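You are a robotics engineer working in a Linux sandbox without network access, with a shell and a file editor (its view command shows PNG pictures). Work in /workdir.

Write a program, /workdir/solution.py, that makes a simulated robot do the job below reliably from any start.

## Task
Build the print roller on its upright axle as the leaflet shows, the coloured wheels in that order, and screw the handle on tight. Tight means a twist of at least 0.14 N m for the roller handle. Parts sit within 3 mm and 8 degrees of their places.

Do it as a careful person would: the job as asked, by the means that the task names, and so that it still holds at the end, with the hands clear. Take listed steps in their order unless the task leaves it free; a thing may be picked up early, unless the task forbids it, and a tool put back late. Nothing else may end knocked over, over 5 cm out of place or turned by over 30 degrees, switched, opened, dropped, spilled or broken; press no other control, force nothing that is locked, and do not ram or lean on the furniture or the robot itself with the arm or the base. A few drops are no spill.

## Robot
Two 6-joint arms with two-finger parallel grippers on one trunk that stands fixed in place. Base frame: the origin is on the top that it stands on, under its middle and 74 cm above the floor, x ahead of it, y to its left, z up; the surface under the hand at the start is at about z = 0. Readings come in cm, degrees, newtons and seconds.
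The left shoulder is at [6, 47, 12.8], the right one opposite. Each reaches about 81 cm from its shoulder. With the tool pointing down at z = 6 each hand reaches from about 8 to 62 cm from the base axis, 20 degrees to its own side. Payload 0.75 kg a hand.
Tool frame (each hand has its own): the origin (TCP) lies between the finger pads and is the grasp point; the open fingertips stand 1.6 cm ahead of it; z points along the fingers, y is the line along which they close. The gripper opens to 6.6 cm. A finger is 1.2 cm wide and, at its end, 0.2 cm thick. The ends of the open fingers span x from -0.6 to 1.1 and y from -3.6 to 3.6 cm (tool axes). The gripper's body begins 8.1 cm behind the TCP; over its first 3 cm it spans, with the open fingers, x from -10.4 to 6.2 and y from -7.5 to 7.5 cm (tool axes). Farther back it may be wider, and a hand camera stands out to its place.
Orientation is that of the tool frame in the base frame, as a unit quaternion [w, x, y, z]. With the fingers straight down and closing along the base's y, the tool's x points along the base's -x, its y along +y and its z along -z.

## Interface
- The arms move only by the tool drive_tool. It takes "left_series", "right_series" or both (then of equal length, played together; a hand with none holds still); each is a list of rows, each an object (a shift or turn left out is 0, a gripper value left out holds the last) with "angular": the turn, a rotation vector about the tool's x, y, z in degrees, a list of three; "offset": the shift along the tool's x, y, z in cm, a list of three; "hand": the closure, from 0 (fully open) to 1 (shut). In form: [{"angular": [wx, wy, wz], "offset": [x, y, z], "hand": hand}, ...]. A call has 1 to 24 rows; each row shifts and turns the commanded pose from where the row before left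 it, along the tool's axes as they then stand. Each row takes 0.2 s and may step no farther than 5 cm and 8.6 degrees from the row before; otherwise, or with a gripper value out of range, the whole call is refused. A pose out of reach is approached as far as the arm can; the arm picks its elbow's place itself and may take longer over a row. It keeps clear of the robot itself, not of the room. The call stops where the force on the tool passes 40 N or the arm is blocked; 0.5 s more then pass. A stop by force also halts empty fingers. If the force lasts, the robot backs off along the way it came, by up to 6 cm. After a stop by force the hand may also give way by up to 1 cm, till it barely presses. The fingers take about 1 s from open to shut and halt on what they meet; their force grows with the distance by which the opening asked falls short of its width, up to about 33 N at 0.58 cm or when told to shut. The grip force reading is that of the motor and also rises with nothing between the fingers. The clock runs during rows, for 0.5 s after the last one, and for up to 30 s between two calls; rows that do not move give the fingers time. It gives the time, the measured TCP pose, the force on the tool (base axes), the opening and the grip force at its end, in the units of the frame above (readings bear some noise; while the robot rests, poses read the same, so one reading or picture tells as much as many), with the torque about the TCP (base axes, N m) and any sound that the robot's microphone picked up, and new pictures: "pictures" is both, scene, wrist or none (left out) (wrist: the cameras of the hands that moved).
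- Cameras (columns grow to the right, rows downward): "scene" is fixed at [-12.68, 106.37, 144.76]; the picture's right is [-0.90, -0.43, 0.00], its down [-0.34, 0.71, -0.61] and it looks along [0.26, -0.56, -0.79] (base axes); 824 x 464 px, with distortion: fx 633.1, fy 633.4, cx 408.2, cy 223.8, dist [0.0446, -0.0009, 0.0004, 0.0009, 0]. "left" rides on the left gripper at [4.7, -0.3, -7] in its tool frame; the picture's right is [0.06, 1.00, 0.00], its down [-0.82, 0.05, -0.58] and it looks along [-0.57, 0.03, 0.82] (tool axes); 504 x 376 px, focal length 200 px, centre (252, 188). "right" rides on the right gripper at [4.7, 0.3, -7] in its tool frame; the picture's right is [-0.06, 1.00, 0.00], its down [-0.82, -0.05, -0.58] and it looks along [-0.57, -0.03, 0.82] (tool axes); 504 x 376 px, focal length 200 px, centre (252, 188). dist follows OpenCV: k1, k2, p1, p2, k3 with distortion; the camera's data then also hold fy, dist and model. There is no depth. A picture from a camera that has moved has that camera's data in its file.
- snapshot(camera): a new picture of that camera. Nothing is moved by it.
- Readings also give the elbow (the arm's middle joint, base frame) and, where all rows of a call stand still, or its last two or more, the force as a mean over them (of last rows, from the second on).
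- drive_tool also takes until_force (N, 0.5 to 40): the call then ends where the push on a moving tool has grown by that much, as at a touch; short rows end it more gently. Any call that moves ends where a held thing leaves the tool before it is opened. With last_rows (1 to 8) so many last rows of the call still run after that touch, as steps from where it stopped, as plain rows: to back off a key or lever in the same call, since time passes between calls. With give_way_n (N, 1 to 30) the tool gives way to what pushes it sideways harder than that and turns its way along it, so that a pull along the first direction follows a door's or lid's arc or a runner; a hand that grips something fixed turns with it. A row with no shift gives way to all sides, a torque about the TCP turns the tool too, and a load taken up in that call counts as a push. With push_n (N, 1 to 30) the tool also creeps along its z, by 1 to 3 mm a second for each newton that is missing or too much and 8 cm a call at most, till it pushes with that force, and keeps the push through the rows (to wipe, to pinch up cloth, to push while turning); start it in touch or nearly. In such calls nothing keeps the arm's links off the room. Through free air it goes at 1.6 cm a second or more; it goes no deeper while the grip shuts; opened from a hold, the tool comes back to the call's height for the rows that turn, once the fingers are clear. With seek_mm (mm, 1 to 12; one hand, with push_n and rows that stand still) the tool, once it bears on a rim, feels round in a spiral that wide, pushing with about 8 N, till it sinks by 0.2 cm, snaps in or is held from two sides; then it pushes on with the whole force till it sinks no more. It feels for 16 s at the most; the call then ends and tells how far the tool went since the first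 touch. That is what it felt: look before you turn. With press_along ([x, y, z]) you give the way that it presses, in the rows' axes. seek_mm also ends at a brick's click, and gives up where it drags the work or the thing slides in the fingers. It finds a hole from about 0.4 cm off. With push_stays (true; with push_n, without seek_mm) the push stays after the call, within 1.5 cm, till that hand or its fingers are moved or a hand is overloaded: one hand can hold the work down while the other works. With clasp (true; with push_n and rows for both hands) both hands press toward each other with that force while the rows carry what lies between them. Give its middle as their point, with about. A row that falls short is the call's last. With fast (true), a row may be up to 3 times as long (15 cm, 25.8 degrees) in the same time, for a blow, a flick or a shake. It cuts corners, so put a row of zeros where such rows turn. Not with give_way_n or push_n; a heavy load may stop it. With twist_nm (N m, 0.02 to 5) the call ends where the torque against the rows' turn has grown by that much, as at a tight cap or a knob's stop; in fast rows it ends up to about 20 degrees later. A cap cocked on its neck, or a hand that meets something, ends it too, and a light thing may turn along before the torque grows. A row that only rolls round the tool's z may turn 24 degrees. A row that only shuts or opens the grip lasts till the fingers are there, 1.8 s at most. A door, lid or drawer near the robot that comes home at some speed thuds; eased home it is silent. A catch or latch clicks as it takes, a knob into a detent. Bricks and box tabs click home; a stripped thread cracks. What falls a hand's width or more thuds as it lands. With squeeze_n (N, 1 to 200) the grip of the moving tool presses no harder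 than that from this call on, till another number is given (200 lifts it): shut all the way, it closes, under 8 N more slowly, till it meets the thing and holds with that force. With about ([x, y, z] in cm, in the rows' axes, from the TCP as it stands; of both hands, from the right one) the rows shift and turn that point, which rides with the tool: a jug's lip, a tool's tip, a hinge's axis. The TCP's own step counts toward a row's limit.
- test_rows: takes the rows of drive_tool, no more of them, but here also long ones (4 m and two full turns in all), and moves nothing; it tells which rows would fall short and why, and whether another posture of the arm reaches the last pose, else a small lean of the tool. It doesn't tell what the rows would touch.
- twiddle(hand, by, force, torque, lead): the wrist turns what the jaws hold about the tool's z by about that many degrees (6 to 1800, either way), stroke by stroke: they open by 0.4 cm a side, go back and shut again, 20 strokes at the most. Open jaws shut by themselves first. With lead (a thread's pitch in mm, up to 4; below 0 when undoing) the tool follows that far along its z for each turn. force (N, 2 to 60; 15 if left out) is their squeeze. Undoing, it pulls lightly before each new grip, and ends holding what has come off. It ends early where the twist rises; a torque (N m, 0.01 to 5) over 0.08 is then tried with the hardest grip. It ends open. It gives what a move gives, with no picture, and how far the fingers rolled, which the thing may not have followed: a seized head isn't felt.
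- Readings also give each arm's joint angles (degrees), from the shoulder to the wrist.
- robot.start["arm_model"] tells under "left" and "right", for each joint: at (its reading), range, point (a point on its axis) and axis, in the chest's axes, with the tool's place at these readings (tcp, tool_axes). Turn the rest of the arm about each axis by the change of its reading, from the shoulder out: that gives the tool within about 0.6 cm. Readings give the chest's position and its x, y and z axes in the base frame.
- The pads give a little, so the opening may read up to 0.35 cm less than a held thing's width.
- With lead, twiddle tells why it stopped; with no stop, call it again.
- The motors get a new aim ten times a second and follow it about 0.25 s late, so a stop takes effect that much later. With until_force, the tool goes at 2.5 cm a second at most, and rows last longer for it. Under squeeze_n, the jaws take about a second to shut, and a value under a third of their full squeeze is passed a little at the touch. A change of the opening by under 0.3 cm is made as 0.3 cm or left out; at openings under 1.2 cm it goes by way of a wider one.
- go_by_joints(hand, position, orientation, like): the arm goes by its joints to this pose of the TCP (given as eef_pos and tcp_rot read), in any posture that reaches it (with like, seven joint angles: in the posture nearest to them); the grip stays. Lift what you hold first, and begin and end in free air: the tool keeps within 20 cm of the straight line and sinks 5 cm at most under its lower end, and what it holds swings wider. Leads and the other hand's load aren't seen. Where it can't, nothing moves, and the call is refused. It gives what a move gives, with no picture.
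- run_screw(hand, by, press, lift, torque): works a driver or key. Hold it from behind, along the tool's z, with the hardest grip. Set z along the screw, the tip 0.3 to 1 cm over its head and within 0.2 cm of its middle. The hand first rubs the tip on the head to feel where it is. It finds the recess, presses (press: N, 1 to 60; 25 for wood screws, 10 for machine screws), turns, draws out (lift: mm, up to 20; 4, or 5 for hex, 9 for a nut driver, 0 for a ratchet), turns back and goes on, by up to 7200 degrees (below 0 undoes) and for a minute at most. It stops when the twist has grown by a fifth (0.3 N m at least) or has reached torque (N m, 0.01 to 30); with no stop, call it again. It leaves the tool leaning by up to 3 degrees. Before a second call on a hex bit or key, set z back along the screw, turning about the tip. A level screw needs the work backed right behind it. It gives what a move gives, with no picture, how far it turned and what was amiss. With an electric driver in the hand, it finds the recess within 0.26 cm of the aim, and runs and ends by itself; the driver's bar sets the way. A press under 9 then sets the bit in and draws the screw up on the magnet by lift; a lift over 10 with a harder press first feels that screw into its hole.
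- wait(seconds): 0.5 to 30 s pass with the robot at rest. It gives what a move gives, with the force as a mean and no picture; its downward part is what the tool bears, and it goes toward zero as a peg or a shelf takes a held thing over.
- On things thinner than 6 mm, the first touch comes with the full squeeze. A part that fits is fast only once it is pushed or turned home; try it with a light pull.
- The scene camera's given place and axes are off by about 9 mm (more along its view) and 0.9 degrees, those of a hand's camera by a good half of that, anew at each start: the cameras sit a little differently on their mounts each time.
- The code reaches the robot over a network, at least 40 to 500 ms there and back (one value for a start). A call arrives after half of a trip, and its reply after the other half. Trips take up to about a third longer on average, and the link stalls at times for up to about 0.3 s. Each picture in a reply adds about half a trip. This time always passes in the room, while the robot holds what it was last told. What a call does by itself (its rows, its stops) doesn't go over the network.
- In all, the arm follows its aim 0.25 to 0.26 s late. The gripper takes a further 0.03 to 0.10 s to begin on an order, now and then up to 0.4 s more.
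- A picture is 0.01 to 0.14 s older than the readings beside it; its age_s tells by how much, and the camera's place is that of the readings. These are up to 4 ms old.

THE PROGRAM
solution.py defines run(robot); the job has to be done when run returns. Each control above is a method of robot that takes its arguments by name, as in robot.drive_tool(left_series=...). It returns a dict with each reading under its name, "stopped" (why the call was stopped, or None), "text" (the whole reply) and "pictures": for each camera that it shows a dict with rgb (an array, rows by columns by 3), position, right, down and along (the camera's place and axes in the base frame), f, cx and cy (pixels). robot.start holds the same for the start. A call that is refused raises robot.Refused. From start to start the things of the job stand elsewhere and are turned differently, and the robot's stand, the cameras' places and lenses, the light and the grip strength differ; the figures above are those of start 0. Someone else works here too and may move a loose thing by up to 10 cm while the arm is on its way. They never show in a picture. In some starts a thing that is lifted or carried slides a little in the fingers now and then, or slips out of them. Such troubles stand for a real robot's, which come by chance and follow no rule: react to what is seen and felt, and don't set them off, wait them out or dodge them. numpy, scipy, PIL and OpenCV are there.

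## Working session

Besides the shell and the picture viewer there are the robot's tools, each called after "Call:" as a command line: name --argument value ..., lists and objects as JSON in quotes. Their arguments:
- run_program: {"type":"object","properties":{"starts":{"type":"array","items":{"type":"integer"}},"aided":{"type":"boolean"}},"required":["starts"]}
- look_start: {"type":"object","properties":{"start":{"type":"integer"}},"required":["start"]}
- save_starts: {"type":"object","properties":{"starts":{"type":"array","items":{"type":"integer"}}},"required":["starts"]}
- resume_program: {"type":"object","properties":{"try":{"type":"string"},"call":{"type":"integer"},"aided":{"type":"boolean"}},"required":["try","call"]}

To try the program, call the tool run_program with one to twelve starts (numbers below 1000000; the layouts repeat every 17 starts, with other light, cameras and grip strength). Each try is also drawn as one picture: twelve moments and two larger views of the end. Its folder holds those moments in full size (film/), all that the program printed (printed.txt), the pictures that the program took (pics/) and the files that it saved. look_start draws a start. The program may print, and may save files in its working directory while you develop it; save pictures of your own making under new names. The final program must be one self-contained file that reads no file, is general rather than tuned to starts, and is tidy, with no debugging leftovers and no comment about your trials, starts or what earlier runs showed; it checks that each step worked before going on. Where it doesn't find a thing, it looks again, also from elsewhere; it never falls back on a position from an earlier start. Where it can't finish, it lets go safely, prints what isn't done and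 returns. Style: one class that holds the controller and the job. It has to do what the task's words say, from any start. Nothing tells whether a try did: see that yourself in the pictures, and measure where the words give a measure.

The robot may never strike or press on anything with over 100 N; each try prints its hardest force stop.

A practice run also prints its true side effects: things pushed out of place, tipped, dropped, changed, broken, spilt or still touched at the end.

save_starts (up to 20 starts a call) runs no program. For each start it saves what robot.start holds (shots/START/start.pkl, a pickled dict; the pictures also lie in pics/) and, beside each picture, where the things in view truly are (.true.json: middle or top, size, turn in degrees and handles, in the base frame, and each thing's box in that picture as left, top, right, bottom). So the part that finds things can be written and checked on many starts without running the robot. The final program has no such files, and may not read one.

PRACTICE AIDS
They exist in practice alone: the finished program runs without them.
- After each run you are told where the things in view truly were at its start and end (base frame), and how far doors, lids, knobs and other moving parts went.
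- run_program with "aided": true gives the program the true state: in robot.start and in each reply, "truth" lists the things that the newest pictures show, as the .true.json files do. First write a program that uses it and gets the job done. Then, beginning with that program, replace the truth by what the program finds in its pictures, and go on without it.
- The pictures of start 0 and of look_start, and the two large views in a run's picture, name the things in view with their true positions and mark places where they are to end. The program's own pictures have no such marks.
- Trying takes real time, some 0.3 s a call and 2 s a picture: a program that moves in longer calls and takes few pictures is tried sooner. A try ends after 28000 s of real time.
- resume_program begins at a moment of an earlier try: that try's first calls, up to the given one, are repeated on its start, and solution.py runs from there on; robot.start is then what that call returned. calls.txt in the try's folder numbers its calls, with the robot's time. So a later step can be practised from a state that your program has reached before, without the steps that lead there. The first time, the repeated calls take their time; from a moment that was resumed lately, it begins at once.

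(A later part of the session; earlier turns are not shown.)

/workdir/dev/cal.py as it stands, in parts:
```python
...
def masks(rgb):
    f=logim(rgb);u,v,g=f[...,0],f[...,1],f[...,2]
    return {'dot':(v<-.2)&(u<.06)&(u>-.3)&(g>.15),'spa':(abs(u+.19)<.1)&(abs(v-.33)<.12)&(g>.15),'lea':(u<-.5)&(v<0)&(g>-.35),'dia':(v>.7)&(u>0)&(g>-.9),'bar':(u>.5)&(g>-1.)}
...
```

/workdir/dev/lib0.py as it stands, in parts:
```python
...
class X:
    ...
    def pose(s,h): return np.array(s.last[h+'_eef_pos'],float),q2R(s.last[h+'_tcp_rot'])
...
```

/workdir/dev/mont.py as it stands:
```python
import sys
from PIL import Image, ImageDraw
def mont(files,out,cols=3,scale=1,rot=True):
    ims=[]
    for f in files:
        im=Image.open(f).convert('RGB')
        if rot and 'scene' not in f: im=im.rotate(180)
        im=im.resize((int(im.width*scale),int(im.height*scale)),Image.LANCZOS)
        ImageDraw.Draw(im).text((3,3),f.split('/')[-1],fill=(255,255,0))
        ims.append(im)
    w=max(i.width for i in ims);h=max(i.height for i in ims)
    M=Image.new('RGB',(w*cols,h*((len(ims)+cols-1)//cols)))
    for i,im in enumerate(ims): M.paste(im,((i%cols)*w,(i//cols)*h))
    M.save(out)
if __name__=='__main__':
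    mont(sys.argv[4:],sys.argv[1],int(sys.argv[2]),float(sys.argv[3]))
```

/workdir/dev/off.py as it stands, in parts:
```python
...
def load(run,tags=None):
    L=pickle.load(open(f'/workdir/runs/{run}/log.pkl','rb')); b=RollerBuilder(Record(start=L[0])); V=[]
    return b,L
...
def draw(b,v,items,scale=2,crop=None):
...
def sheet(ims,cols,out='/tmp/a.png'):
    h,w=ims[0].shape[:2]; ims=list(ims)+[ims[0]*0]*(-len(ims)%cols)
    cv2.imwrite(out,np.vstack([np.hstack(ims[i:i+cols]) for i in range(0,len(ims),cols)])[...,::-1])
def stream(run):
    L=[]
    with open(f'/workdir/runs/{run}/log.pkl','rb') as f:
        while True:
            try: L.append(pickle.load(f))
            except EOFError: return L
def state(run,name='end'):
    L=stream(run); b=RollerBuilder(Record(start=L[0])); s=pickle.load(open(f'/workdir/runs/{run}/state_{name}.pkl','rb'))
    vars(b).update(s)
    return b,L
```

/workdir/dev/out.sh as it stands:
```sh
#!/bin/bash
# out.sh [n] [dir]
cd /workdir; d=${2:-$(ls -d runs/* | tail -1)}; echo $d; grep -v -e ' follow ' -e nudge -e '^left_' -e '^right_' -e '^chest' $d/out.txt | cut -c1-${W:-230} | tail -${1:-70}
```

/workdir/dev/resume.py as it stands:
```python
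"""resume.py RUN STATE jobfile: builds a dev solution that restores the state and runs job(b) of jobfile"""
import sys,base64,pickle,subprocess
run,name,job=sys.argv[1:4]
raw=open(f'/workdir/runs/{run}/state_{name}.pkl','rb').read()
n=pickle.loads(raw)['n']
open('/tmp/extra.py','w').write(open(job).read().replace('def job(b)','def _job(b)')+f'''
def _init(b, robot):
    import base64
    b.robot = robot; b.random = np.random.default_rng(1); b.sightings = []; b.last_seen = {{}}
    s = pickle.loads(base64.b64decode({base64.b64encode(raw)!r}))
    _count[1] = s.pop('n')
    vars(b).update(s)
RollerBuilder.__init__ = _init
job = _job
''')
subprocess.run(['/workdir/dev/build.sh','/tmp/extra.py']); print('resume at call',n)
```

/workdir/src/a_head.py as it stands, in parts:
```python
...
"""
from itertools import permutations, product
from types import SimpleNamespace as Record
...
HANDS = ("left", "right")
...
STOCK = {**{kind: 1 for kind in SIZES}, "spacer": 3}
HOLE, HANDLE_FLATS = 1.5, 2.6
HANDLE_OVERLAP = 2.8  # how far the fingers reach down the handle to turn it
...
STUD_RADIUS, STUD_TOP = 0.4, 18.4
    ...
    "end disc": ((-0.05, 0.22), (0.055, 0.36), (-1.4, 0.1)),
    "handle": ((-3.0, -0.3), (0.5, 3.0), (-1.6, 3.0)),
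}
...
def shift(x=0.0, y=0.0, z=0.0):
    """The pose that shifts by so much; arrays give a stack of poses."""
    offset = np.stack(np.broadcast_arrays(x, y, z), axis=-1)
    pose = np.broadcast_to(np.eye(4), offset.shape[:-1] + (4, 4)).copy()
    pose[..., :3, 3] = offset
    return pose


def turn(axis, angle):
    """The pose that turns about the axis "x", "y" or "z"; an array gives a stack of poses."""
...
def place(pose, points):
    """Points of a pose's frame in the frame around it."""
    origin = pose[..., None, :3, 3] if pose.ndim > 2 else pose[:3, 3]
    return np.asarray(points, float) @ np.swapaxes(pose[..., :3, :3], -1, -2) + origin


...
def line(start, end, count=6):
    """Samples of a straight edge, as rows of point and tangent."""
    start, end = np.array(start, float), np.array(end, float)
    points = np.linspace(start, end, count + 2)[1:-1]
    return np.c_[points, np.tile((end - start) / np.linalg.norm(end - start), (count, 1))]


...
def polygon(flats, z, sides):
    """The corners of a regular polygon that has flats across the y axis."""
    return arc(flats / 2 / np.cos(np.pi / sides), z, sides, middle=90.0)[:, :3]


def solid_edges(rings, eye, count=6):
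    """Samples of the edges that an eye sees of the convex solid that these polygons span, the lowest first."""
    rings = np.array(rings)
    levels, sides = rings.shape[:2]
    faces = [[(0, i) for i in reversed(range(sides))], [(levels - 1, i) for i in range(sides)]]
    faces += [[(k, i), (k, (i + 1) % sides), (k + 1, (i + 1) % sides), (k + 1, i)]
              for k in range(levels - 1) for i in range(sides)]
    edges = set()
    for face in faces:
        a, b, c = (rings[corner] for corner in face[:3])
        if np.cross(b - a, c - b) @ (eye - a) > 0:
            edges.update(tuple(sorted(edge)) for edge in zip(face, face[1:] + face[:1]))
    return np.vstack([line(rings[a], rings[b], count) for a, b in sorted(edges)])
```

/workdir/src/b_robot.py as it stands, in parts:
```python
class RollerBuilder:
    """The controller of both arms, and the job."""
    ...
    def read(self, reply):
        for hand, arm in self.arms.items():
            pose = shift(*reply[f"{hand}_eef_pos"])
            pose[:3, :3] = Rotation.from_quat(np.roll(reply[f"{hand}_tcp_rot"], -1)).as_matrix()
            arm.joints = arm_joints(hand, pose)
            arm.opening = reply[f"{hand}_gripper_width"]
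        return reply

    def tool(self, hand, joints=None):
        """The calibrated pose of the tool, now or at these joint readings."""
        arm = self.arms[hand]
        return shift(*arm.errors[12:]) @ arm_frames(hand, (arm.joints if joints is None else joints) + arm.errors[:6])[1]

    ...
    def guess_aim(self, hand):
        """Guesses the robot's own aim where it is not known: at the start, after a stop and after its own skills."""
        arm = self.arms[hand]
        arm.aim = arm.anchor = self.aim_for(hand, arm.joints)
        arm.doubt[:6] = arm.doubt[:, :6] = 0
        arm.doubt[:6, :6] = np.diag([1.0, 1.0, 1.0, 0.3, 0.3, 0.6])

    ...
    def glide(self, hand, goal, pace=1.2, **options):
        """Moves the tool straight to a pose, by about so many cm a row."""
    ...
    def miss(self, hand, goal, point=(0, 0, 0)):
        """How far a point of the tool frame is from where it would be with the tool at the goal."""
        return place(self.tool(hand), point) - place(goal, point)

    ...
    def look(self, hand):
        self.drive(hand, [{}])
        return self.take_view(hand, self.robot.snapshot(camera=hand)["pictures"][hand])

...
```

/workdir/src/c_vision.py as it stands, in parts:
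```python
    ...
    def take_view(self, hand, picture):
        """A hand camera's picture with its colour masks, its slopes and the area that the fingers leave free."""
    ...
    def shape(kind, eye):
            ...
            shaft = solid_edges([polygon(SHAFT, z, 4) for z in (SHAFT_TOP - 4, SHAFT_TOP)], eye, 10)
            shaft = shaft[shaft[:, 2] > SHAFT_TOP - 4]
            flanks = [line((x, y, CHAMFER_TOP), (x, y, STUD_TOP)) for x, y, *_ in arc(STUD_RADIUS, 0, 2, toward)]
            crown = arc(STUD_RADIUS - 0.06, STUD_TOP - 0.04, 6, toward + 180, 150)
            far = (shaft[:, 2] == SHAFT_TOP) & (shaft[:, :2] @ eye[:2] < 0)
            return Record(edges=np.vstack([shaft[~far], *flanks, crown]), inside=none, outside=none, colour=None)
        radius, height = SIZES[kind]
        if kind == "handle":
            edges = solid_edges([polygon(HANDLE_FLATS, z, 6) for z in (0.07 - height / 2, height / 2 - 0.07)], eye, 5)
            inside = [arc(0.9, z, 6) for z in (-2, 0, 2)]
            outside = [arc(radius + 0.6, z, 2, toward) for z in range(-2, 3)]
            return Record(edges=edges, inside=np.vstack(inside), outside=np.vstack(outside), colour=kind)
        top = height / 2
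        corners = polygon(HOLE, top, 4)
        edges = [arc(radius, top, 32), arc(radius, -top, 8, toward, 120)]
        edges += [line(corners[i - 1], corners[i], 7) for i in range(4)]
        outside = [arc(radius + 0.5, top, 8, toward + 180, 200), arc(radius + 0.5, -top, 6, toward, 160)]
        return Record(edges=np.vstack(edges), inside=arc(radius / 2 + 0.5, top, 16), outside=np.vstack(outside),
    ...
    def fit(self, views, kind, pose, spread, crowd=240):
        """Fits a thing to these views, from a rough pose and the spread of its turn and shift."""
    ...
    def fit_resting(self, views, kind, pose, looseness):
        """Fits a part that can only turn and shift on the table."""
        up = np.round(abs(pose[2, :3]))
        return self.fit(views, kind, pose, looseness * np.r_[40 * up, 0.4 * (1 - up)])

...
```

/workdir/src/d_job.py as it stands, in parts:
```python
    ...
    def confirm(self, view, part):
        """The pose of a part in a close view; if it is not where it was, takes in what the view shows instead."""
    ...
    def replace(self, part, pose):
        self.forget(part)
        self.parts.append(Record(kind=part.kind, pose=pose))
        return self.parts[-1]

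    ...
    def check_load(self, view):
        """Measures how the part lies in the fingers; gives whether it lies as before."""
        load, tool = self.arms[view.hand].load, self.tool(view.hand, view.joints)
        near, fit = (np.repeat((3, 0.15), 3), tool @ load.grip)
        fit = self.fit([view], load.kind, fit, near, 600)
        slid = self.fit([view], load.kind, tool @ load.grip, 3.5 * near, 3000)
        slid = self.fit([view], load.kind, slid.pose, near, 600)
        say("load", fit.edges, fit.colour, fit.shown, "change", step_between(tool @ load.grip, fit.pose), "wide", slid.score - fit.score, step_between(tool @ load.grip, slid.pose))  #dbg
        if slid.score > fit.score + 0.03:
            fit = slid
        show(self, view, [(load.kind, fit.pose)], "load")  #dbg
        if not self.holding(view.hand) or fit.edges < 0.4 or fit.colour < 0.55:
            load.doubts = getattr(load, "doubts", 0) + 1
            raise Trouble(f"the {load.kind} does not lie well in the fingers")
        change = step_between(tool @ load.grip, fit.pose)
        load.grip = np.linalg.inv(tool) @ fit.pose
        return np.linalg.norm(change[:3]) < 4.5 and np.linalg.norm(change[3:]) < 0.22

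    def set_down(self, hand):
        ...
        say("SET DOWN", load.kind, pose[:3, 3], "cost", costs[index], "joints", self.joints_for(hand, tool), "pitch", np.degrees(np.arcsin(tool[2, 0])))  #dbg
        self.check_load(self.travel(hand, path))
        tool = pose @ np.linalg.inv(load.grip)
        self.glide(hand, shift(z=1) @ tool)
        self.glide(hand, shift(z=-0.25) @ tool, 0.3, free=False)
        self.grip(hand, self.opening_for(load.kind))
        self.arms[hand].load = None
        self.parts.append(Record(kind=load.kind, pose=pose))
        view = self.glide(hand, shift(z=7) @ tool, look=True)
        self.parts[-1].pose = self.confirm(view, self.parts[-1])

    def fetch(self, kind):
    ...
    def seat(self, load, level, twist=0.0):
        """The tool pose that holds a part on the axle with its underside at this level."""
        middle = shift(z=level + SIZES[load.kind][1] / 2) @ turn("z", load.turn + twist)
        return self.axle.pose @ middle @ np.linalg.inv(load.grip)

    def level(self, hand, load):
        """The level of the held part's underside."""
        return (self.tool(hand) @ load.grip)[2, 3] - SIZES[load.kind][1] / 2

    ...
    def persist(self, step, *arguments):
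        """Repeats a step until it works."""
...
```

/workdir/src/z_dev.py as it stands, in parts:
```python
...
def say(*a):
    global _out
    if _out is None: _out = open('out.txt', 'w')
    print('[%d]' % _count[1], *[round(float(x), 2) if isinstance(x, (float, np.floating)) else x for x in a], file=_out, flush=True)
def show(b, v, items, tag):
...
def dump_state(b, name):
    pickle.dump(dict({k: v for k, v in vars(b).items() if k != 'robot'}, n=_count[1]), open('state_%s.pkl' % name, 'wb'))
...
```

Call:
resume_program --try "007_start0" --call 287

```text
start 0: the program crashed; ended at 676 s after 49 calls; force stops 0; side effects: roller handle is still touched; picture: runs/009_start0/film.png
truly, at the start (base frame, cm): dot print wheel middle [44.9, 6.3, 0.8], turned 152.0 degrees; spacer middle [41.6, 25.5, 0.5], turned -69.0 degrees; leaf print wheel middle [29.6, 38.0, 0.8], turned -53.0 degrees; spacer middle [26.3, 17.6, 0.5], turned 174.0 degrees; bar print wheel middle [23.6, -2.3, 0.8], turned -66.0 degrees; spacer middle [26.6, 25.5, 0.5], turned -61.0 degrees; diamond print wheel middle [43.8, 16.3, 0.8], turned -66.0 degrees; end disc middle [17.7, -16.6, 0.5], turned 27.0 degrees; roller handle middle [36.9, -9.1, 1.3], turned -56.0 degrees; roller axle middle [31.0, 3.0, 9.6], turned -90.0 degrees; leaflet middle [66.2, 20.8, 13.3], turned -97.0 degrees
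truly, at the end (base frame, cm): dot print wheel middle [31.1, 3.0, 7.9], turned 89.0 degrees; leaf print wheel middle [31.1, 3.0, 10.4], turned -1.0 degrees; bar print wheel middle [31.1, 3.0, 12.9], turned -92.0 degrees; diamond print wheel middle [31.1, 3.0, 15.3], turned -90.0 degrees; end disc middle [31.0, 3.0, 16.6], turned -92.0 degrees; roller handle middle [30.8, 3.1, 21.8], turned 60.0 degrees; leaflet middle [66.2, 20.8, 13.3], turned -97.0 degrees
le.dump(dict({k: v for k, v in vars(b).items() if k != 'robot'}, n=_count[1]), open('state_%s.pkl' % name, 'wb'))
    ~~~~~~~~~~~^^^^^^^^^^^^^^^^^^^^^^^^^^^^^^^^^^^^^^^^^^^^^^^^^^^^^^^^^^^^^^^^^^^^^^^^^^^^^^^^^^^^^^^^^^^^^^^^^^^^^^^^^^
AttributeError: Can't get local object '_job.<locals>.<lambda>'

Traceback (most recent call last):
  File "solution.py", line 1257, in run
    dump_state(b, 'end')
    ~~~~~~~~~~^^^^^^^^^^
  File "solution.py", line 1248, in dump_state
    pickle.dump(dict({k: v for k, v in vars(b).items() if k != 'robot'}, n=_count[1]), open('state_%s.pkl' % name, 'wb'))
    ~~~~~~~~~~~^^^^^^^^^^^^^^^^^^^^^^^^^^^^^^^^^^^^^^^^^^^^^^^^^^^^^^^^^^^^^^^^^^^^^^^^^^^^^^^^^^^^^^^^^^^^^^^^^^^^^^^^^^
AttributeError: Can't get local object '_job.<locals>.<lambda>'
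```

```bash
cd /workdir; dev/out.sh
```

```text
runs/009_start0
[290] confirm handle 0.68 0.89 1.0 moved [ 0.    1.51  0.    0.17 -0.    0.24]
[290] bore 1.0 47.9 45.78 1.05
[291] TAKE handle [36.35 -9.54  1.3 ] right cost 2.17 joints [35.01 33.53 89.58 41.59 62.61 67.29] pitch 36.0
[293] confirm handle 0.76 0.95 1.0 moved [-0.   -0.84  0.   -0.04  0.   -0.23]
[293] confirm handle 0.76 0.95 1.0 moved [-0.   -0.84  0.   -0.04  0.   -0.23]
[294] confirm handle 0.71 0.9 1.0 moved [-0.   -0.08 -0.    0.03 -0.    0.01]
[296] gripped 2.86 [0.01 0.11 0.07]
[297] load 0.73 0.95 0.9 change [-0.04  0.2   0.01  0.08 -0.22 -0.06] wide 0.0 [ 1.41 -0.41  0.02  0.08 -0.27 -0.07]
[297] mounting inf -53.31 [0.54 0.   1.31]
[298] SET DOWN handle [43.79 11.36  2.75] cost 0.54 joints [ 47.32  54.84  52.67  55.03  41.35 -76.48] pitch -53.31
[300] load 0.64 0.95 0.9 change [-0.01 -0.22  0.12  0.    0.    0.  ] wide -0.0 [ 0.46 -0.24 -0.03  0.   -0.01 -0.  ]
[304] confirm handle 0.47 0.86 0.49 moved [0.   0.   0.07 0.   0.4  0.  ]
[304] TROUBLE the handle is not where it was
[308] new place handle [43.76 10.89  2.75] 0.74 0.95
[314] confirm handle 0.64 0.79 1.0 moved [0.   0.   0.29 0.01 0.33 0.  ]
[314] bore 1.0 131.12 128.35 1.02
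[315] TAKE handle [43.77 11.22  2.75] left cost 0.15 joints [-44.1   37.11  69.79   1.07  69.47 136.89] pitch 0.0
[316] confirm handle 0.6 0.71 1.0 moved [ 0.    0.   -0.49 -0.01  0.03  0.  ]
[316] TROUBLE the handle is not where it was
[320] new place handle [43.84 11.19  2.75] 0.67 0.84
[323] confirm handle 0.62 0.79 1.0 moved [ 0.    0.    0.81 -0.05  0.02  0.  ]
[323] bore 1.0 121.27 118.28 1.03
[324] TAKE handle [43.8  11.21  2.75] left cost 0.15 joints [-44.09  37.16  69.68   1.07  69.52 136.3 ] pitch 0.0
[325] confirm handle 0.6 0.78 1.0 moved [ 0.    0.   -2.07 -0.07 -0.    0.  ]
[325] confirm handle 0.6 0.78 1.0 moved [ 0.    0.   -2.05 -0.07 -0.    0.  ]
[326] confirm handle 0.52 0.74 1.0 moved [ 0.    0.    2.15  0.05 -0.01  0.  ]
[328] gripped 2.48 [-0.13  0.13 -0.19]
[329] load 0.48 0.84 0.63 change [-0.8   0.94 -0.48 -0.09  0.14 -0.18] wide 0.01 [ 1.08 -2.93  0.64 -0.29  0.06 -0.44]
[329] mounting 0.23 0.84 [0.04 0.01 1.54]
[332] load 0.5 0.79 0.64 change [ 0.09 -0.6   0.02  0.01  0.   -0.04] wide 0.01 [ 1.87 -4.4   0.26 -0.19 -0.07 -0.27]
[336] load 0.49 0.89 0.73 change [ 2.57 -2.55 -0.2  -0.16 -0.05 -0.13] wide 0.01 [ 2.36 -3.31 -0.83 -0.2  -0.05 -0.21]
[336] Traceback (most recent call last):
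  File "solution.py", line 1254, in run
    job(b)
    ~~~^^^
  File "solution.py", line 1261, in _job
    b.persist(b.add_handle)
    ~~~~~~~~~^^^^^^^^^^^^^^
  File "solution.py", line 1198, in persist
    return step(*arguments)
  File "solution.py", line 1171, in add_handle
    dump_state(self, 'over')  #dbg
    ~~~~~~~~~~^^^^^^^^^^^^^^
  File "solution.py", line 1248, in dump_state
    pickle.dump(dict({k: v for k, v in vars(b).items() if k != 'robot'}, n=_count[1]), open('state_%s.pkl' % name, 'wb'))
    ~~~~~~~~~~~^^^^^^^^^^^^^^^^^^^^^^^^^^^^^^^^^^^^^^^^^^^^^^^^^^^^^^^^^^^^^^^^^^^^^^^^^^^^^^^^^^^^^^^^^^^^^^^^^^^^^^^^^^
AttributeError: Can't get local object '_job.<locals>.<lambda>'
```

```bash
cd /workdir/runs/009_start0; python3 ../../dev/mont.py /tmp/a.png 4 0.45 v*.jpg; ls v*
```

```text
v001_pre.jpg
v002_pre.jpg
v003_pre.jpg
v004_pre.jpg
v005_load.jpg
v006_load.jpg
v007_pre.jpg
v008_pre.jpg
v009_pre.jpg
v010_pre.jpg
v011_pre.jpg
v012_pre.jpg
v013_pre.jpg
v014_load.jpg
v015_load.jpg
v016_load.jpg
```

View /tmp/a.png

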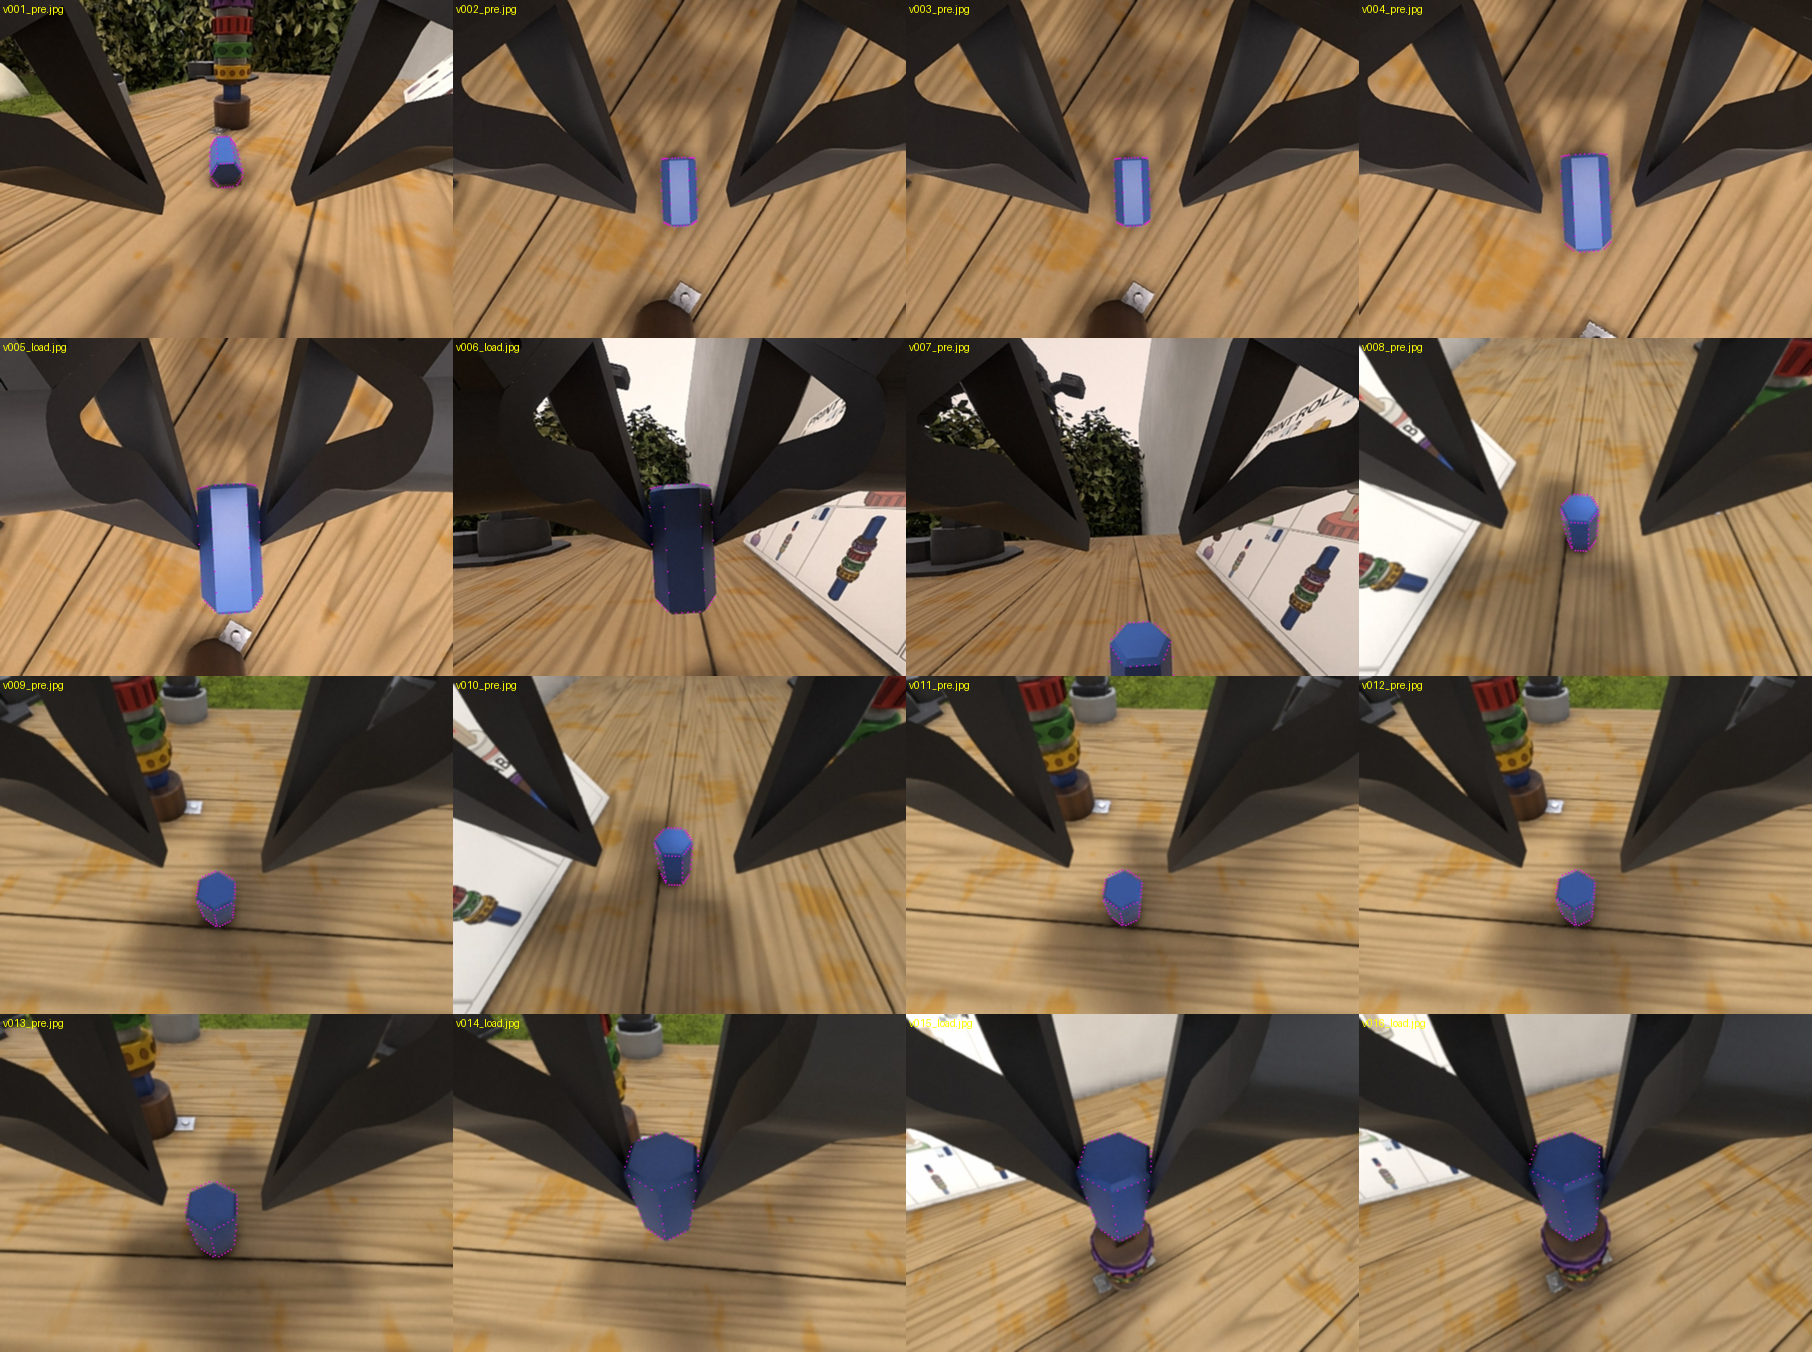

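```bash
cd /workdir; cat > /tmp/t.py <<'E'
exec(open('/workdir/dev/off.py').read())
b,L=state('007_start0'); L=stream('009_start0')
ims=[]
for o in L:
    if o.get('n') in (290,294,300,314,316,326,329,336):
        h=list(o['pictures'])[0]
        if 'left_eef_pos' in o: b.read(o)
        v=b.take_view(h,o['pictures'][h])
        m=v.masks['handle']>0; loose=cv2.inRange(v.tones,(-3,0.3,-2.5),(-0.2,3,3))>0
        im=np.clip(v.rgb,0,255).astype(np.uint8); im2=im.copy(); im2[loose]=(255,255,0); im2[m]=(255,0,255)
        ims.append(np.hstack([im[90:340,170:340],im2[90:340,170:340]]))
        print(o['n'],h,b.arms[h].wood,np.percentile(v.tones[loose&~m],[10,50,90],axis=0).T.ravel())
sheet(ims,4)
E
python3 /tmp/t.py
```

```text
290 right [ 0.24 -0.34  5.02] [-0.28 -0.23 -0.21  0.3   0.32  0.61 -1.15  0.47  0.55]
294 right [ 0.23 -0.34  5.02] [-0.3  -0.21 -0.2   0.34  0.37  0.63 -1.12 -0.9   0.12]
300 right [ 0.24 -0.35  4.9 ] [-0.26 -0.21 -0.2   0.31  0.33  0.55 -1.44  0.47  0.65]
314 left [ 0.19 -0.32  5.  ] [-0.29 -0.24 -0.2   0.33  0.58  0.67 -1.3  -0.53 -0.17]
316 left [ 0.18 -0.32  4.99] [-0.28 -0.22 -0.2   0.34  0.57  0.66 -1.12 -0.62 -0.19]
326 left [ 0.19 -0.32  4.96] [-0.29 -0.24 -0.2   0.37  0.58  0.65 -0.94 -0.67  0.17]
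329 left [ 0.19 -0.32  5.02] [-0.29 -0.25 -0.21  0.44  0.59  0.64 -1.72 -0.97 -0.51]
336 left [ 0.18 -0.32  5.01] [-0.28 -0.21 -0.2   0.33  0.36  0.7  -1.6  -0.94 -0.65]
```

View /tmp/a.png

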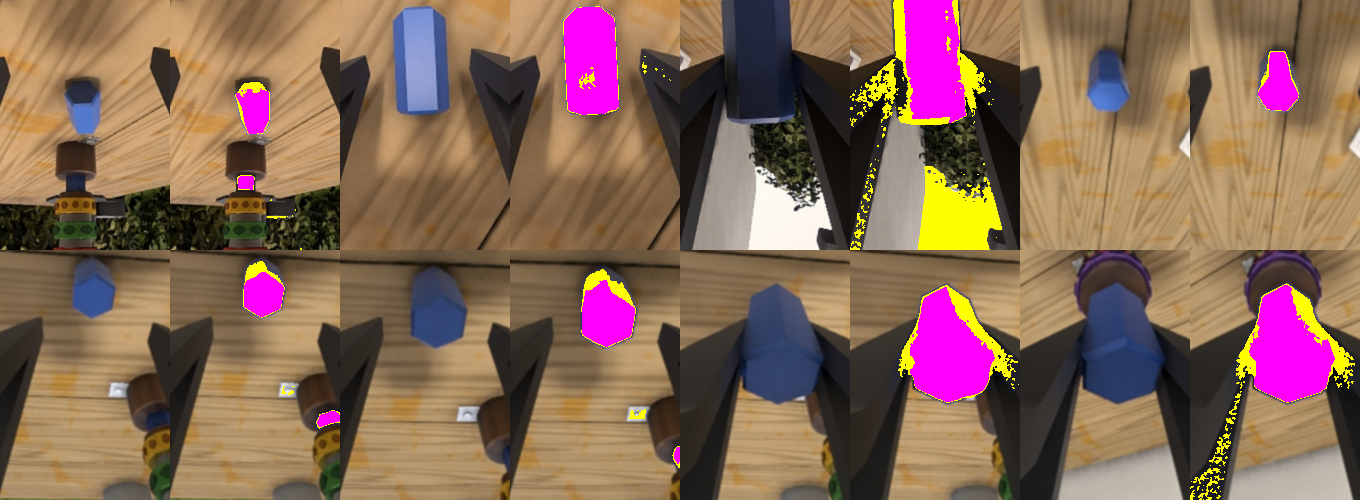

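```bash
cd /workdir; sed -i 's/"handle": ((-3.0, -0.3), (0.5, 3.0), (-1.6, 3.0)),/"handle": ((-3.0, -0.14), (0.49, 3.0), (-1.7, 3.0)),/' src/a_head.py; cat > /tmp/t.py <<'E'
exec(open('/workdir/dev/off.py').read())
b,L=state('007_start0'); L=stream('009_start0')
V={}
for o in L:
    if 'left_eef_pos' in o: b.read(o)
    if o.get('n') in (294,297,304,326,329,336):
        h=list(o['pictures'])[0]; V[o['n']]=b.take_view(h,o['pictures'][h])
old=RollerBuilder.shape
P={294:shift(36.3,-9.4,1.3)@turn('z',33)@turn('x',90),304:shift(43.76,10.89,2.75),326:shift(43.8,11.2,2.75)}
for n in P:
    P[n]=b.fit_resting([V[n]],'handle',P[n],1).pose; 
for n,m in ((297,294),(329,326),(336,326)):
    g=shift(.54,0,1.31)@turn('y',-53.3)@turn('x',180)@turn('z',90*0) if n==297 else shift(0.04,0,1.55)@turn('x',180)
    P[n]=b.tool(V[n].hand,V[n].joints)@g
    P[n]=b.fit([V[n]],'handle',P[n],(4,4,20,.2,.2,.2),2000).pose
res={}
for H,F,bev,bz in [(5.5,2.6,0,0.07),(5.5,2.6,.1,.1),(5.5,2.6,.15,.15),(5.5,2.6,.2,.2),(5.5,2.6,.25,.25),(5.5,2.6,.15,.1),(5.5,2.55,.15,.15),(5.5,2.65,.15,.15),(5.4,2.6,.15,.15),(5.6,2.6,.15,.15)]:
    def shape(kind,eye):
        s=old(kind,eye)
        rings=[polygon(F-2*bev,-H/2,6),polygon(F,bz-H/2,6),polygon(F,H/2-bz,6),polygon(F-2*bev,H/2,6)] if bev else [polygon(F,z,6) for z in (bz-H/2,H/2-bz)]
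        e=solid_edges(rings,eye,5); s.edges=e[(abs(e[:,5])<.01)|(abs(e[:,5])>.99)]
        return s
    b.shape=shape
    out=[]
    for n in P:
        f=b.fit([V[n]],'handle',P[n],(2,2,2,.1,.1,.1),600); out.append(f.edges); res[n]=f.pose
    print(H,F,bev,bz,np.array(out),np.mean(out).round(3))
    if (H,F,bev,bz)==(5.5,2.6,.15,.15): sheet([draw(b,V[n],[('handle',res[n])],3,480) for n in P],3)
E
python3 /tmp/t.py
```

```text
5.5 2.6 0 0.07 [0.76 0.49 0.55 0.38 0.49 0.5 ] 0.528
5.5 2.6 0.1 0.1 [0.75 0.47 0.54 0.38 0.46 0.47] 0.512
5.5 2.6 0.15 0.15 [0.75 0.5  0.55 0.38 0.46 0.48] 0.521
5.5 2.6 0.2 0.2 [0.75 0.53 0.54 0.39 0.46 0.48] 0.525
5.5 2.6 0.25 0.25 [0.74 0.47 0.51 0.39 0.45 0.46] 0.502
5.5 2.6 0.15 0.1 [0.75 0.49 0.54 0.39 0.47 0.49] 0.521
5.5 2.55 0.15 0.15 [0.75 0.51 0.55 0.39 0.46 0.48] 0.522
5.5 2.65 0.15 0.15 [0.75 0.49 0.54 0.37 0.46 0.48] 0.516
5.4 2.6 0.15 0.15 [0.75 0.51 0.55 0.38 0.46 0.48] 0.52
5.6 2.6 0.15 0.15 [0.75 0.5  0.55 0.38 0.46 0.48] 0.519
```

View /tmp/a.png

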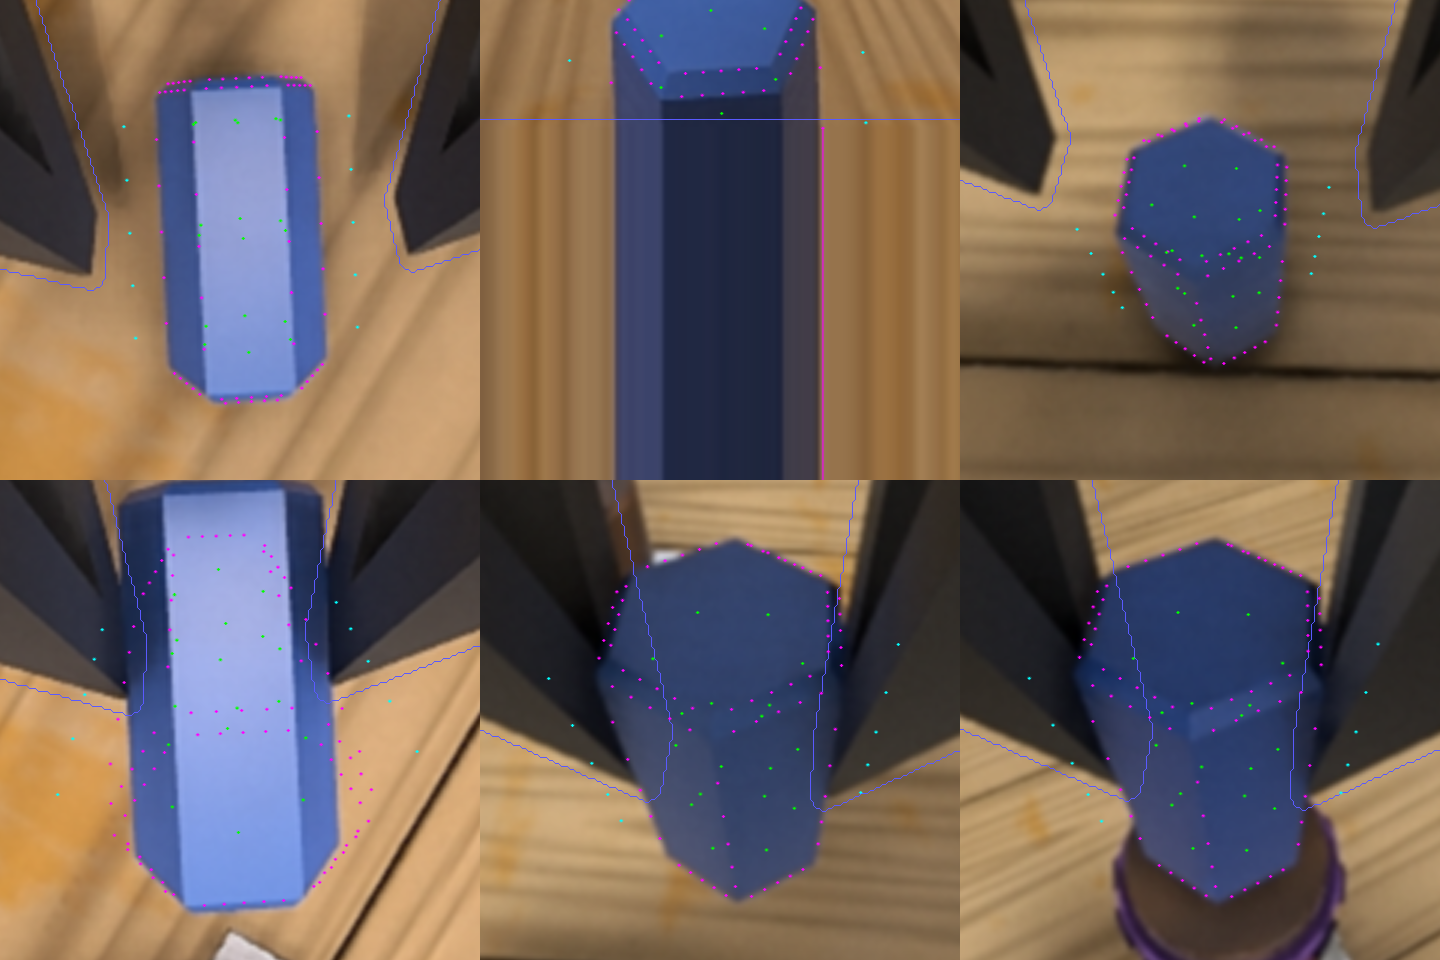

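```bash
cd /workdir; python3 - <<'E'
def sub(f,a,b):
    s=open(f).read(); assert a in s,(f,a); open(f,'w').write(s.replace(a,b,1))
A,B,C,D='src/a_head.py','src/b_robot.py','src/c_vision.py','src/d_job.py'
s=open(A).read()
s=s[:s.index("def solid_edges")]+'''def solid_edges(rings, eye, count, creases=True):
    """Samples of the edges that an eye sees of the convex solid that these polygons span, the lowest first.

    Without creases, the edges inside its outline are left out unless they run along z.
    """
    rings = np.array(rings)
    levels, sides = rings.shape[:2]
    faces = [[(0, i) for i in reversed(range(sides))], [(levels - 1, i) for i in range(sides)]]
    faces += [[(k, i), (k, (i + 1) % sides), (k + 1, (i + 1) % sides), (k + 1, i)]
              for k in range(levels - 1) for i in range(sides)]
    edges = Counter()
    for face in faces:
        a, b, c = (rings[corner] for corner in face[:3])
        if np.cross(b - a, c - b) @ (eye - a) > 0:
            edges.update(tuple(sorted(edge)) for edge in zip(face, face[1:] + face[:1]))
    return np.vstack([line(rings[a], rings[b], count) for (a, b), shared in sorted(edges.items())
                      if np.linalg.norm(rings[a] - rings[b]) > 0.5
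                      and (creases or shared == 1 or np.allclose(rings[a][:2], rings[b][:2]))])
'''
s=s.replace("from itertools","from collections import Counter\nfrom itertools").replace("HOLE, HANDLE_FLATS = 1.5, 2.6","HOLE, HANDLE_FLATS, HANDLE_BEVEL = 1.5, 2.6, 0.18")
open(A,'w').write(s)
sub(C,'''            edges = solid_edges([polygon(HANDLE_FLATS, z, 6) for z in (0.07 - height / 2, height / 2 - 0.07)], eye, 5)
''','''            half = [polygon(HANDLE_FLATS, height / 2 - HANDLE_BEVEL, 6), polygon(HANDLE_FLATS - 0.33, height / 2, 6)]
            edges = solid_edges([ring * (1, 1, -1) for ring in half[::-1]] + half, eye, 6, creases=False)
''')
sub(D,'''        near, fit = (np.repeat((3, 0.15), 3), tool @ load.grip)
        fit = self.fit([view], load.kind, fit, near, 600)
        slid = self.fit([view], load.kind, tool @ load.grip, 3.5 * near, 3000)
        slid = self.fit([view], load.kind, slid.pose, near, 600)
''','''        near, far = (1, 1, 2.5, 0.1, 0.1, 0.1), (10, 10, 10, 0.5, 0.5, 0.5)
        fit = self.fit([view], load.kind, tool @ load.grip, near, 600)
        slid = self.fit([view], load.kind, self.fit([view], load.kind, tool @ load.grip, far, 3000).pose, near, 600)
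''')
sub(D,'''        view = self.glide(hand, shift(z=7) @ tool, look=True)
        self.parts[-1].pose = self.confirm(view, self.parts[-1])
''','''        self.glide(hand, shift(z=7) @ tool)
''')
E
cat > /tmp/job1.py <<'E'
RollerBuilder.calibrate = lambda *a: None
def job(b):
    b.persist(b.add_handle)
    hand = [h for h in HANDS if b.arms[h].load][0]; load = b.arms[hand].load
    b.glide(hand, b.seat(load, STUD_TOP - 0.6), 0.25, free=False)
    say('level', b.level(hand, load), b.miss(hand, b.seat(load, STUD_TOP - 0.6), place(load.grip, (0, 0, -2.75))))
    show(b, b.look(hand), [('handle', b.tool(hand) @ load.grip)], 'on')
    dump_state(b, 'on')
    for by in (360, 720, 1440):
        r = b.read(b.robot.twiddle(hand=hand, by=by, lead=1.25, torque=0.22)); b.guess_aim(hand)
        say(r['text'].replace('left_', 'L_'), list(r))
        say('level', b.level(hand, load), b.tool(hand)[:3, 3] - b.axle.pose[:3, 3])
        show(b, b.take_view(hand, b.robot.snapshot(camera=hand)['pictures'][hand]), [('handle', b.tool(hand) @ load.grip)], 'tw')
        dump_state(b, 'tw%d' % by)
E
python3 dev/resume.py 007_start0 end /tmp/job1.py
```

```text
1286 solution.py
resume at call 287
```

Call:
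resume_program --try "007_start0" --call 287

```text
start 0: the program ran to its end; ended at 818 s after 46 calls; force stops 0; side effects: none; picture: runs/010_start0/film.png
truly, at the start (base frame, cm): dot print wheel middle [44.9, 6.3, 0.8], turned 152.0 degrees; spacer middle [41.6, 25.5, 0.5], turned -69.0 degrees; leaf print wheel middle [29.6, 38.0, 0.8], turned -53.0 degrees; spacer middle [26.3, 17.6, 0.5], turned 174.0 degrees; bar print wheel middle [23.6, -2.3, 0.8], turned -66.0 degrees; spacer middle [26.6, 25.5, 0.5], turned -61.0 degrees; diamond print wheel middle [43.8, 16.3, 0.8], turned -66.0 degrees; end disc middle [17.7, -16.6, 0.5], turned 27.0 degrees; roller handle middle [36.9, -9.1, 1.3], turned -56.0 degrees; roller axle middle [31.0, 3.0, 9.6], turned -90.0 degrees; leaflet middle [66.2, 20.8, 13.3], turned -97.0 degrees
truly, at the end (base frame, cm): dot print wheel middle [31.0, 3.0, 7.9], turned 90.0 degrees; leaf print wheel middle [31.0, 3.0, 10.4], turned 0.0 degrees; bar print wheel middle [31.0, 3.0, 12.9], turned -90.0 degrees; diamond print wheel middle [31.0, 3.0, 15.3], turned -90.0 degrees; end disc middle [31.0, 3.0, 16.6], turned -90.0 degrees; roller handle middle [31.0, 3.0, 20.1], turned -119.0 degrees; leaflet middle [66.2, 20.8, 13.3], turned -97.0 degrees
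```

```bash
cd /workdir; W=420 dev/out.sh 100
```

```text
runs/010_start0
[290] confirm handle 0.69 0.95 1.0 moved [ 0.    0.7   0.    0.14 -0.   -0.08]
[290] bore 1.0 49.5 47.49 1.04
[291] TAKE handle [36.15 -9.28  1.3 ] right cost 2.18 joints [35.42 33.2  90.19 41.96 61.74 67.93] pitch 36.0
[293] confirm handle 0.77 0.95 1.0 moved [ 0.   -0.1   0.   -0.01 -0.    0.07]
[293] confirm handle 0.77 0.95 1.0 moved [ 0.   -0.09  0.   -0.01 -0.    0.07]
[294] confirm handle 0.75 0.95 1.0 moved [ 0.   -0.1   0.    0.02 -0.    0.01]
[296] gripped 2.86 [-0.02 -0.02 -0.09]
[297] load 0.76 0.95 0.9 change [-0.34  0.11 -0.29 -0.03 -0.15 -0.06] wide 0.0 [-0.8   0.08 -0.18 -0.03 -0.15 -0.06]
[297] mounting inf -53.65 [0.77 0.01 1.16]
[298] SET DOWN handle [43.79 11.36  2.75] cost 0.55 joints [ 47.47  55.12  52.11  55.19  41.22 -76.81] pitch -53.65
[300] load 0.67 0.95 0.9 change [-0.07 -0.07 -0.17 -0.   -0.01  0.  ] wide 0.0 [-0.59 -0.11 -0.15 -0.    0.01  0.  ]
[310] confirm handle 0.65 0.95 1.0 moved [0.   0.   0.73 0.09 0.13 0.  ]
[310] bore 1.0 122.07 117.99 1.03
[311] TAKE handle [43.7  11.23  2.75] left cost 0.15 joints [-44.14  36.98  70.02   1.07  69.37 -43.77] pitch 0.0
[312] confirm handle 0.64 0.95 1.0 moved [ 0.    0.   -1.81 -0.    0.01  0.  ]
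[312] confirm handle 0.64 0.95 1.0 moved [ 0.    0.   -1.8  -0.    0.01  0.  ]
[313] confirm handle 0.62 0.95 1.0 moved [ 0.    0.    0.55 -0.01 -0.    0.  ]
[318] gripped 2.48 [ 0.02 -0.03  0.38]
[319] load 0.55 0.94 0.7 change [ 0.7   0.07  0.68 -0.06 -0.   -0.03] wide 0.01 [ 1.45 -3.54  0.51 -0.27 -0.04 -0.29]
[319] mounting 0.23 -0.02 [-0.03  0.03  1.95]
[321] load 0.57 0.95 0.72 change [ 0.29 -0.8   0.64 -0.03  0.02 -0.03] wide 0.0 [ 0.26 -1.75 -0.01 -0.08  0.01 -0.11]
[324] load 0.56 0.95 0.72 change [-0.05 -0.35 -0.16 -0.02 -0.   -0.03] wide 0.0 [-0.14 -0.93 -0.66 -0.06 -0.   -0.08]
[325] level 17.72 [ 0.04  0.01 -0.08]
[328] time_s: 685.3
L_eef_pos: [30.28, 1.67, 19.1]
L_tcp_rot: [0.006, 0.913, -0.406, 0.042]
L_force: [0.7, -0.9, 1.0]
L_wrist_torque: [0.05, 0.02, 0.03]
L_gripper_width: 2.58
L_grip_force: 13.0
L_joint angles: [62.8, 29.9, 0.0, 54.1, -2.6, 91.8, -165.4]
L_elbow: [15.2, 29.09, 35.79]
stops so far: 1, the hardest at 44 N
fingers rolled: 153.0
strokes: 5
stopped: the arm has no room for the strokes ['stopped', 'text', 'time_s', 'left_eef_pos', 'left_tcp_rot', 'left_force', 'left_wrist_torque', 'left_gripper_width', 'left_grip_force', 'left_joint angles', 'left_elbow', 'right_eef_pos', 'right_tcp_rot', 'right_force', 'right_wrist_torque', 'right_gripper_width', 'right_grip_force', 'right_joint angles', 'right_elbow', 'chest position', 'chest axes', 'stops so far', 'fi
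[328] level 14.16 [-0.16 -0.1  18.92]
[330] time_s: 750.1
L_eef_pos: [30.35, 2.0, 19.21]
L_tcp_rot: [0.01, 0.953, -0.3, 0.036]
L_force: [-1.4, 3.9, -2.2]
L_mean force: [-1.42, 2.84, -1.66]
L_wrist_torque: [-0.03, -0.02, 0.03]
L_gripper_width: 3.94
L_grip_force: 0.0
L_joint angles: [62.4, 29.6, 0.0, 54.3, -2.1, 92.2, -152.8]
L_elbow: [15.28, 29.3, 35.89]
stops so far: 1, the hardest at 44 N
fingers rolled: 410.0
strokes: 7 ['stopped', 'text', 'time_s', 'left_eef_pos', 'left_tcp_rot', 'left_force', 'left_mean force', 'left_wrist_torque', 'left_gripper_width', 'left_grip_force', 'left_joint angles', 'left_elbow', 'right_eef_pos', 'right_tcp_rot', 'right_force', 'right_mean force', 'right_wrist_torque', 'right_gripper_width', 'right_grip_force', 'right_joint angles', 'right_elbow', 'chest position', 'chest axes', 'stops so far'
[330] level 14.28 [-0.1   0.23 19.04]
[332] time_s: 817.8
L_eef_pos: [30.58, 2.25, 19.31]
L_tcp_rot: [0.009, 0.958, -0.286, 0.028]
L_force: [-0.2, 2.2, -0.8]
L_mean force: [-0.9, 2.22, -1.29]
L_wrist_torque: [0.06, 0.05, 0.02]
L_gripper_width: 6.05
L_grip_force: 0.1
L_joint angles: [61.8, 30.0, 0.0, 53.4, -1.5, 93.5, -151.7]
L_elbow: [15.53, 29.19, 35.8]
stops so far: 1, the hardest at 44 N
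fingers rolled: 481.0
strokes: 6 ['stopped', 'text', 'time_s', 'left_eef_pos', 'left_tcp_rot', 'left_force', 'left_mean force', 'left_wrist_torque', 'left_gripper_width', 'left_grip_force', 'left_joint angles', 'left_elbow', 'right_eef_pos', 'right_tcp_rot', 'right_force', 'right_mean force', 'right_wrist_torque', 'right_gripper_width', 'right_grip_force', 'right_joint angles', 'right_elbow', 'chest position', 'chest axes', 'stops so far'
[332] level 14.4 [ 0.12  0.47 19.16]
[333] cpu 5.2
```

```bash
cd /workdir/runs/010_start0; ls v*; python3 ../../dev/mont.py /tmp/a.png 3 0.5 $(ls v*.jpg | tail -6); grep -n -A3 '^\[32[2-5]\]' out.txt | cut -c1-250 | head -20; tail -12 calls.txt
```

```text
v001_pre.jpg
v002_pre.jpg
v003_pre.jpg
v004_pre.jpg
v005_load.jpg
v006_load.jpg
v007_pre.jpg
v008_pre.jpg
v009_pre.jpg
v010_pre.jpg
v011_load.jpg
v012_load.jpg
v013_load.jpg
v014_on.jpg
v015_tw.jpg
v016_tw.jpg
v017_tw.jpg
41:[322]    follow left 4 t 639.5 miss [ 0.13  0.12 -0.01 -0.31  0.15  0.18] xyz [-0.01  0.03 -0.1 ] F [4.5, -7.8, 3.5] w 2.48 course [0 0 1 1 0 1]
42:[324] load 0.56 0.95 0.72 change [-0.05 -0.35 -0.16 -0.02 -0.   -0.03] wide 0.0 [-0.14 -0.93 -0.66 -0.06 -0.   -0.08]
43:[325]    follow left 5 t 642.7 miss [-0.   -0.01  0.17  0.11 -0.14 -0.26] xyz [ 0.04  0.01 -0.08] F [4.0, -6.8, 3.2] w 2.48 course [0 0 1 1 0 0]
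44:[325] level 17.72 [ 0.04  0.01 -0.08]
45-[328] time_s: 685.3
46-L_eef_pos: [30.28, 1.67, 19.1]
47-L_tcp_rot: [0.006, 0.913, -0.406, 0.042]
322 639.5 s drive_tool
323 640.3 s drive_tool
324 640.5 s snapshot
325 642.7 s drive_tool
326 643.6 s drive_tool
327 643.8 s snapshot
328 685.3 s twiddle
329 685.4 s snapshot
330 750.1 s twiddle
331 750.3 s snapshot
332 817.8 s twiddle
333 818.0 s snapshot
```

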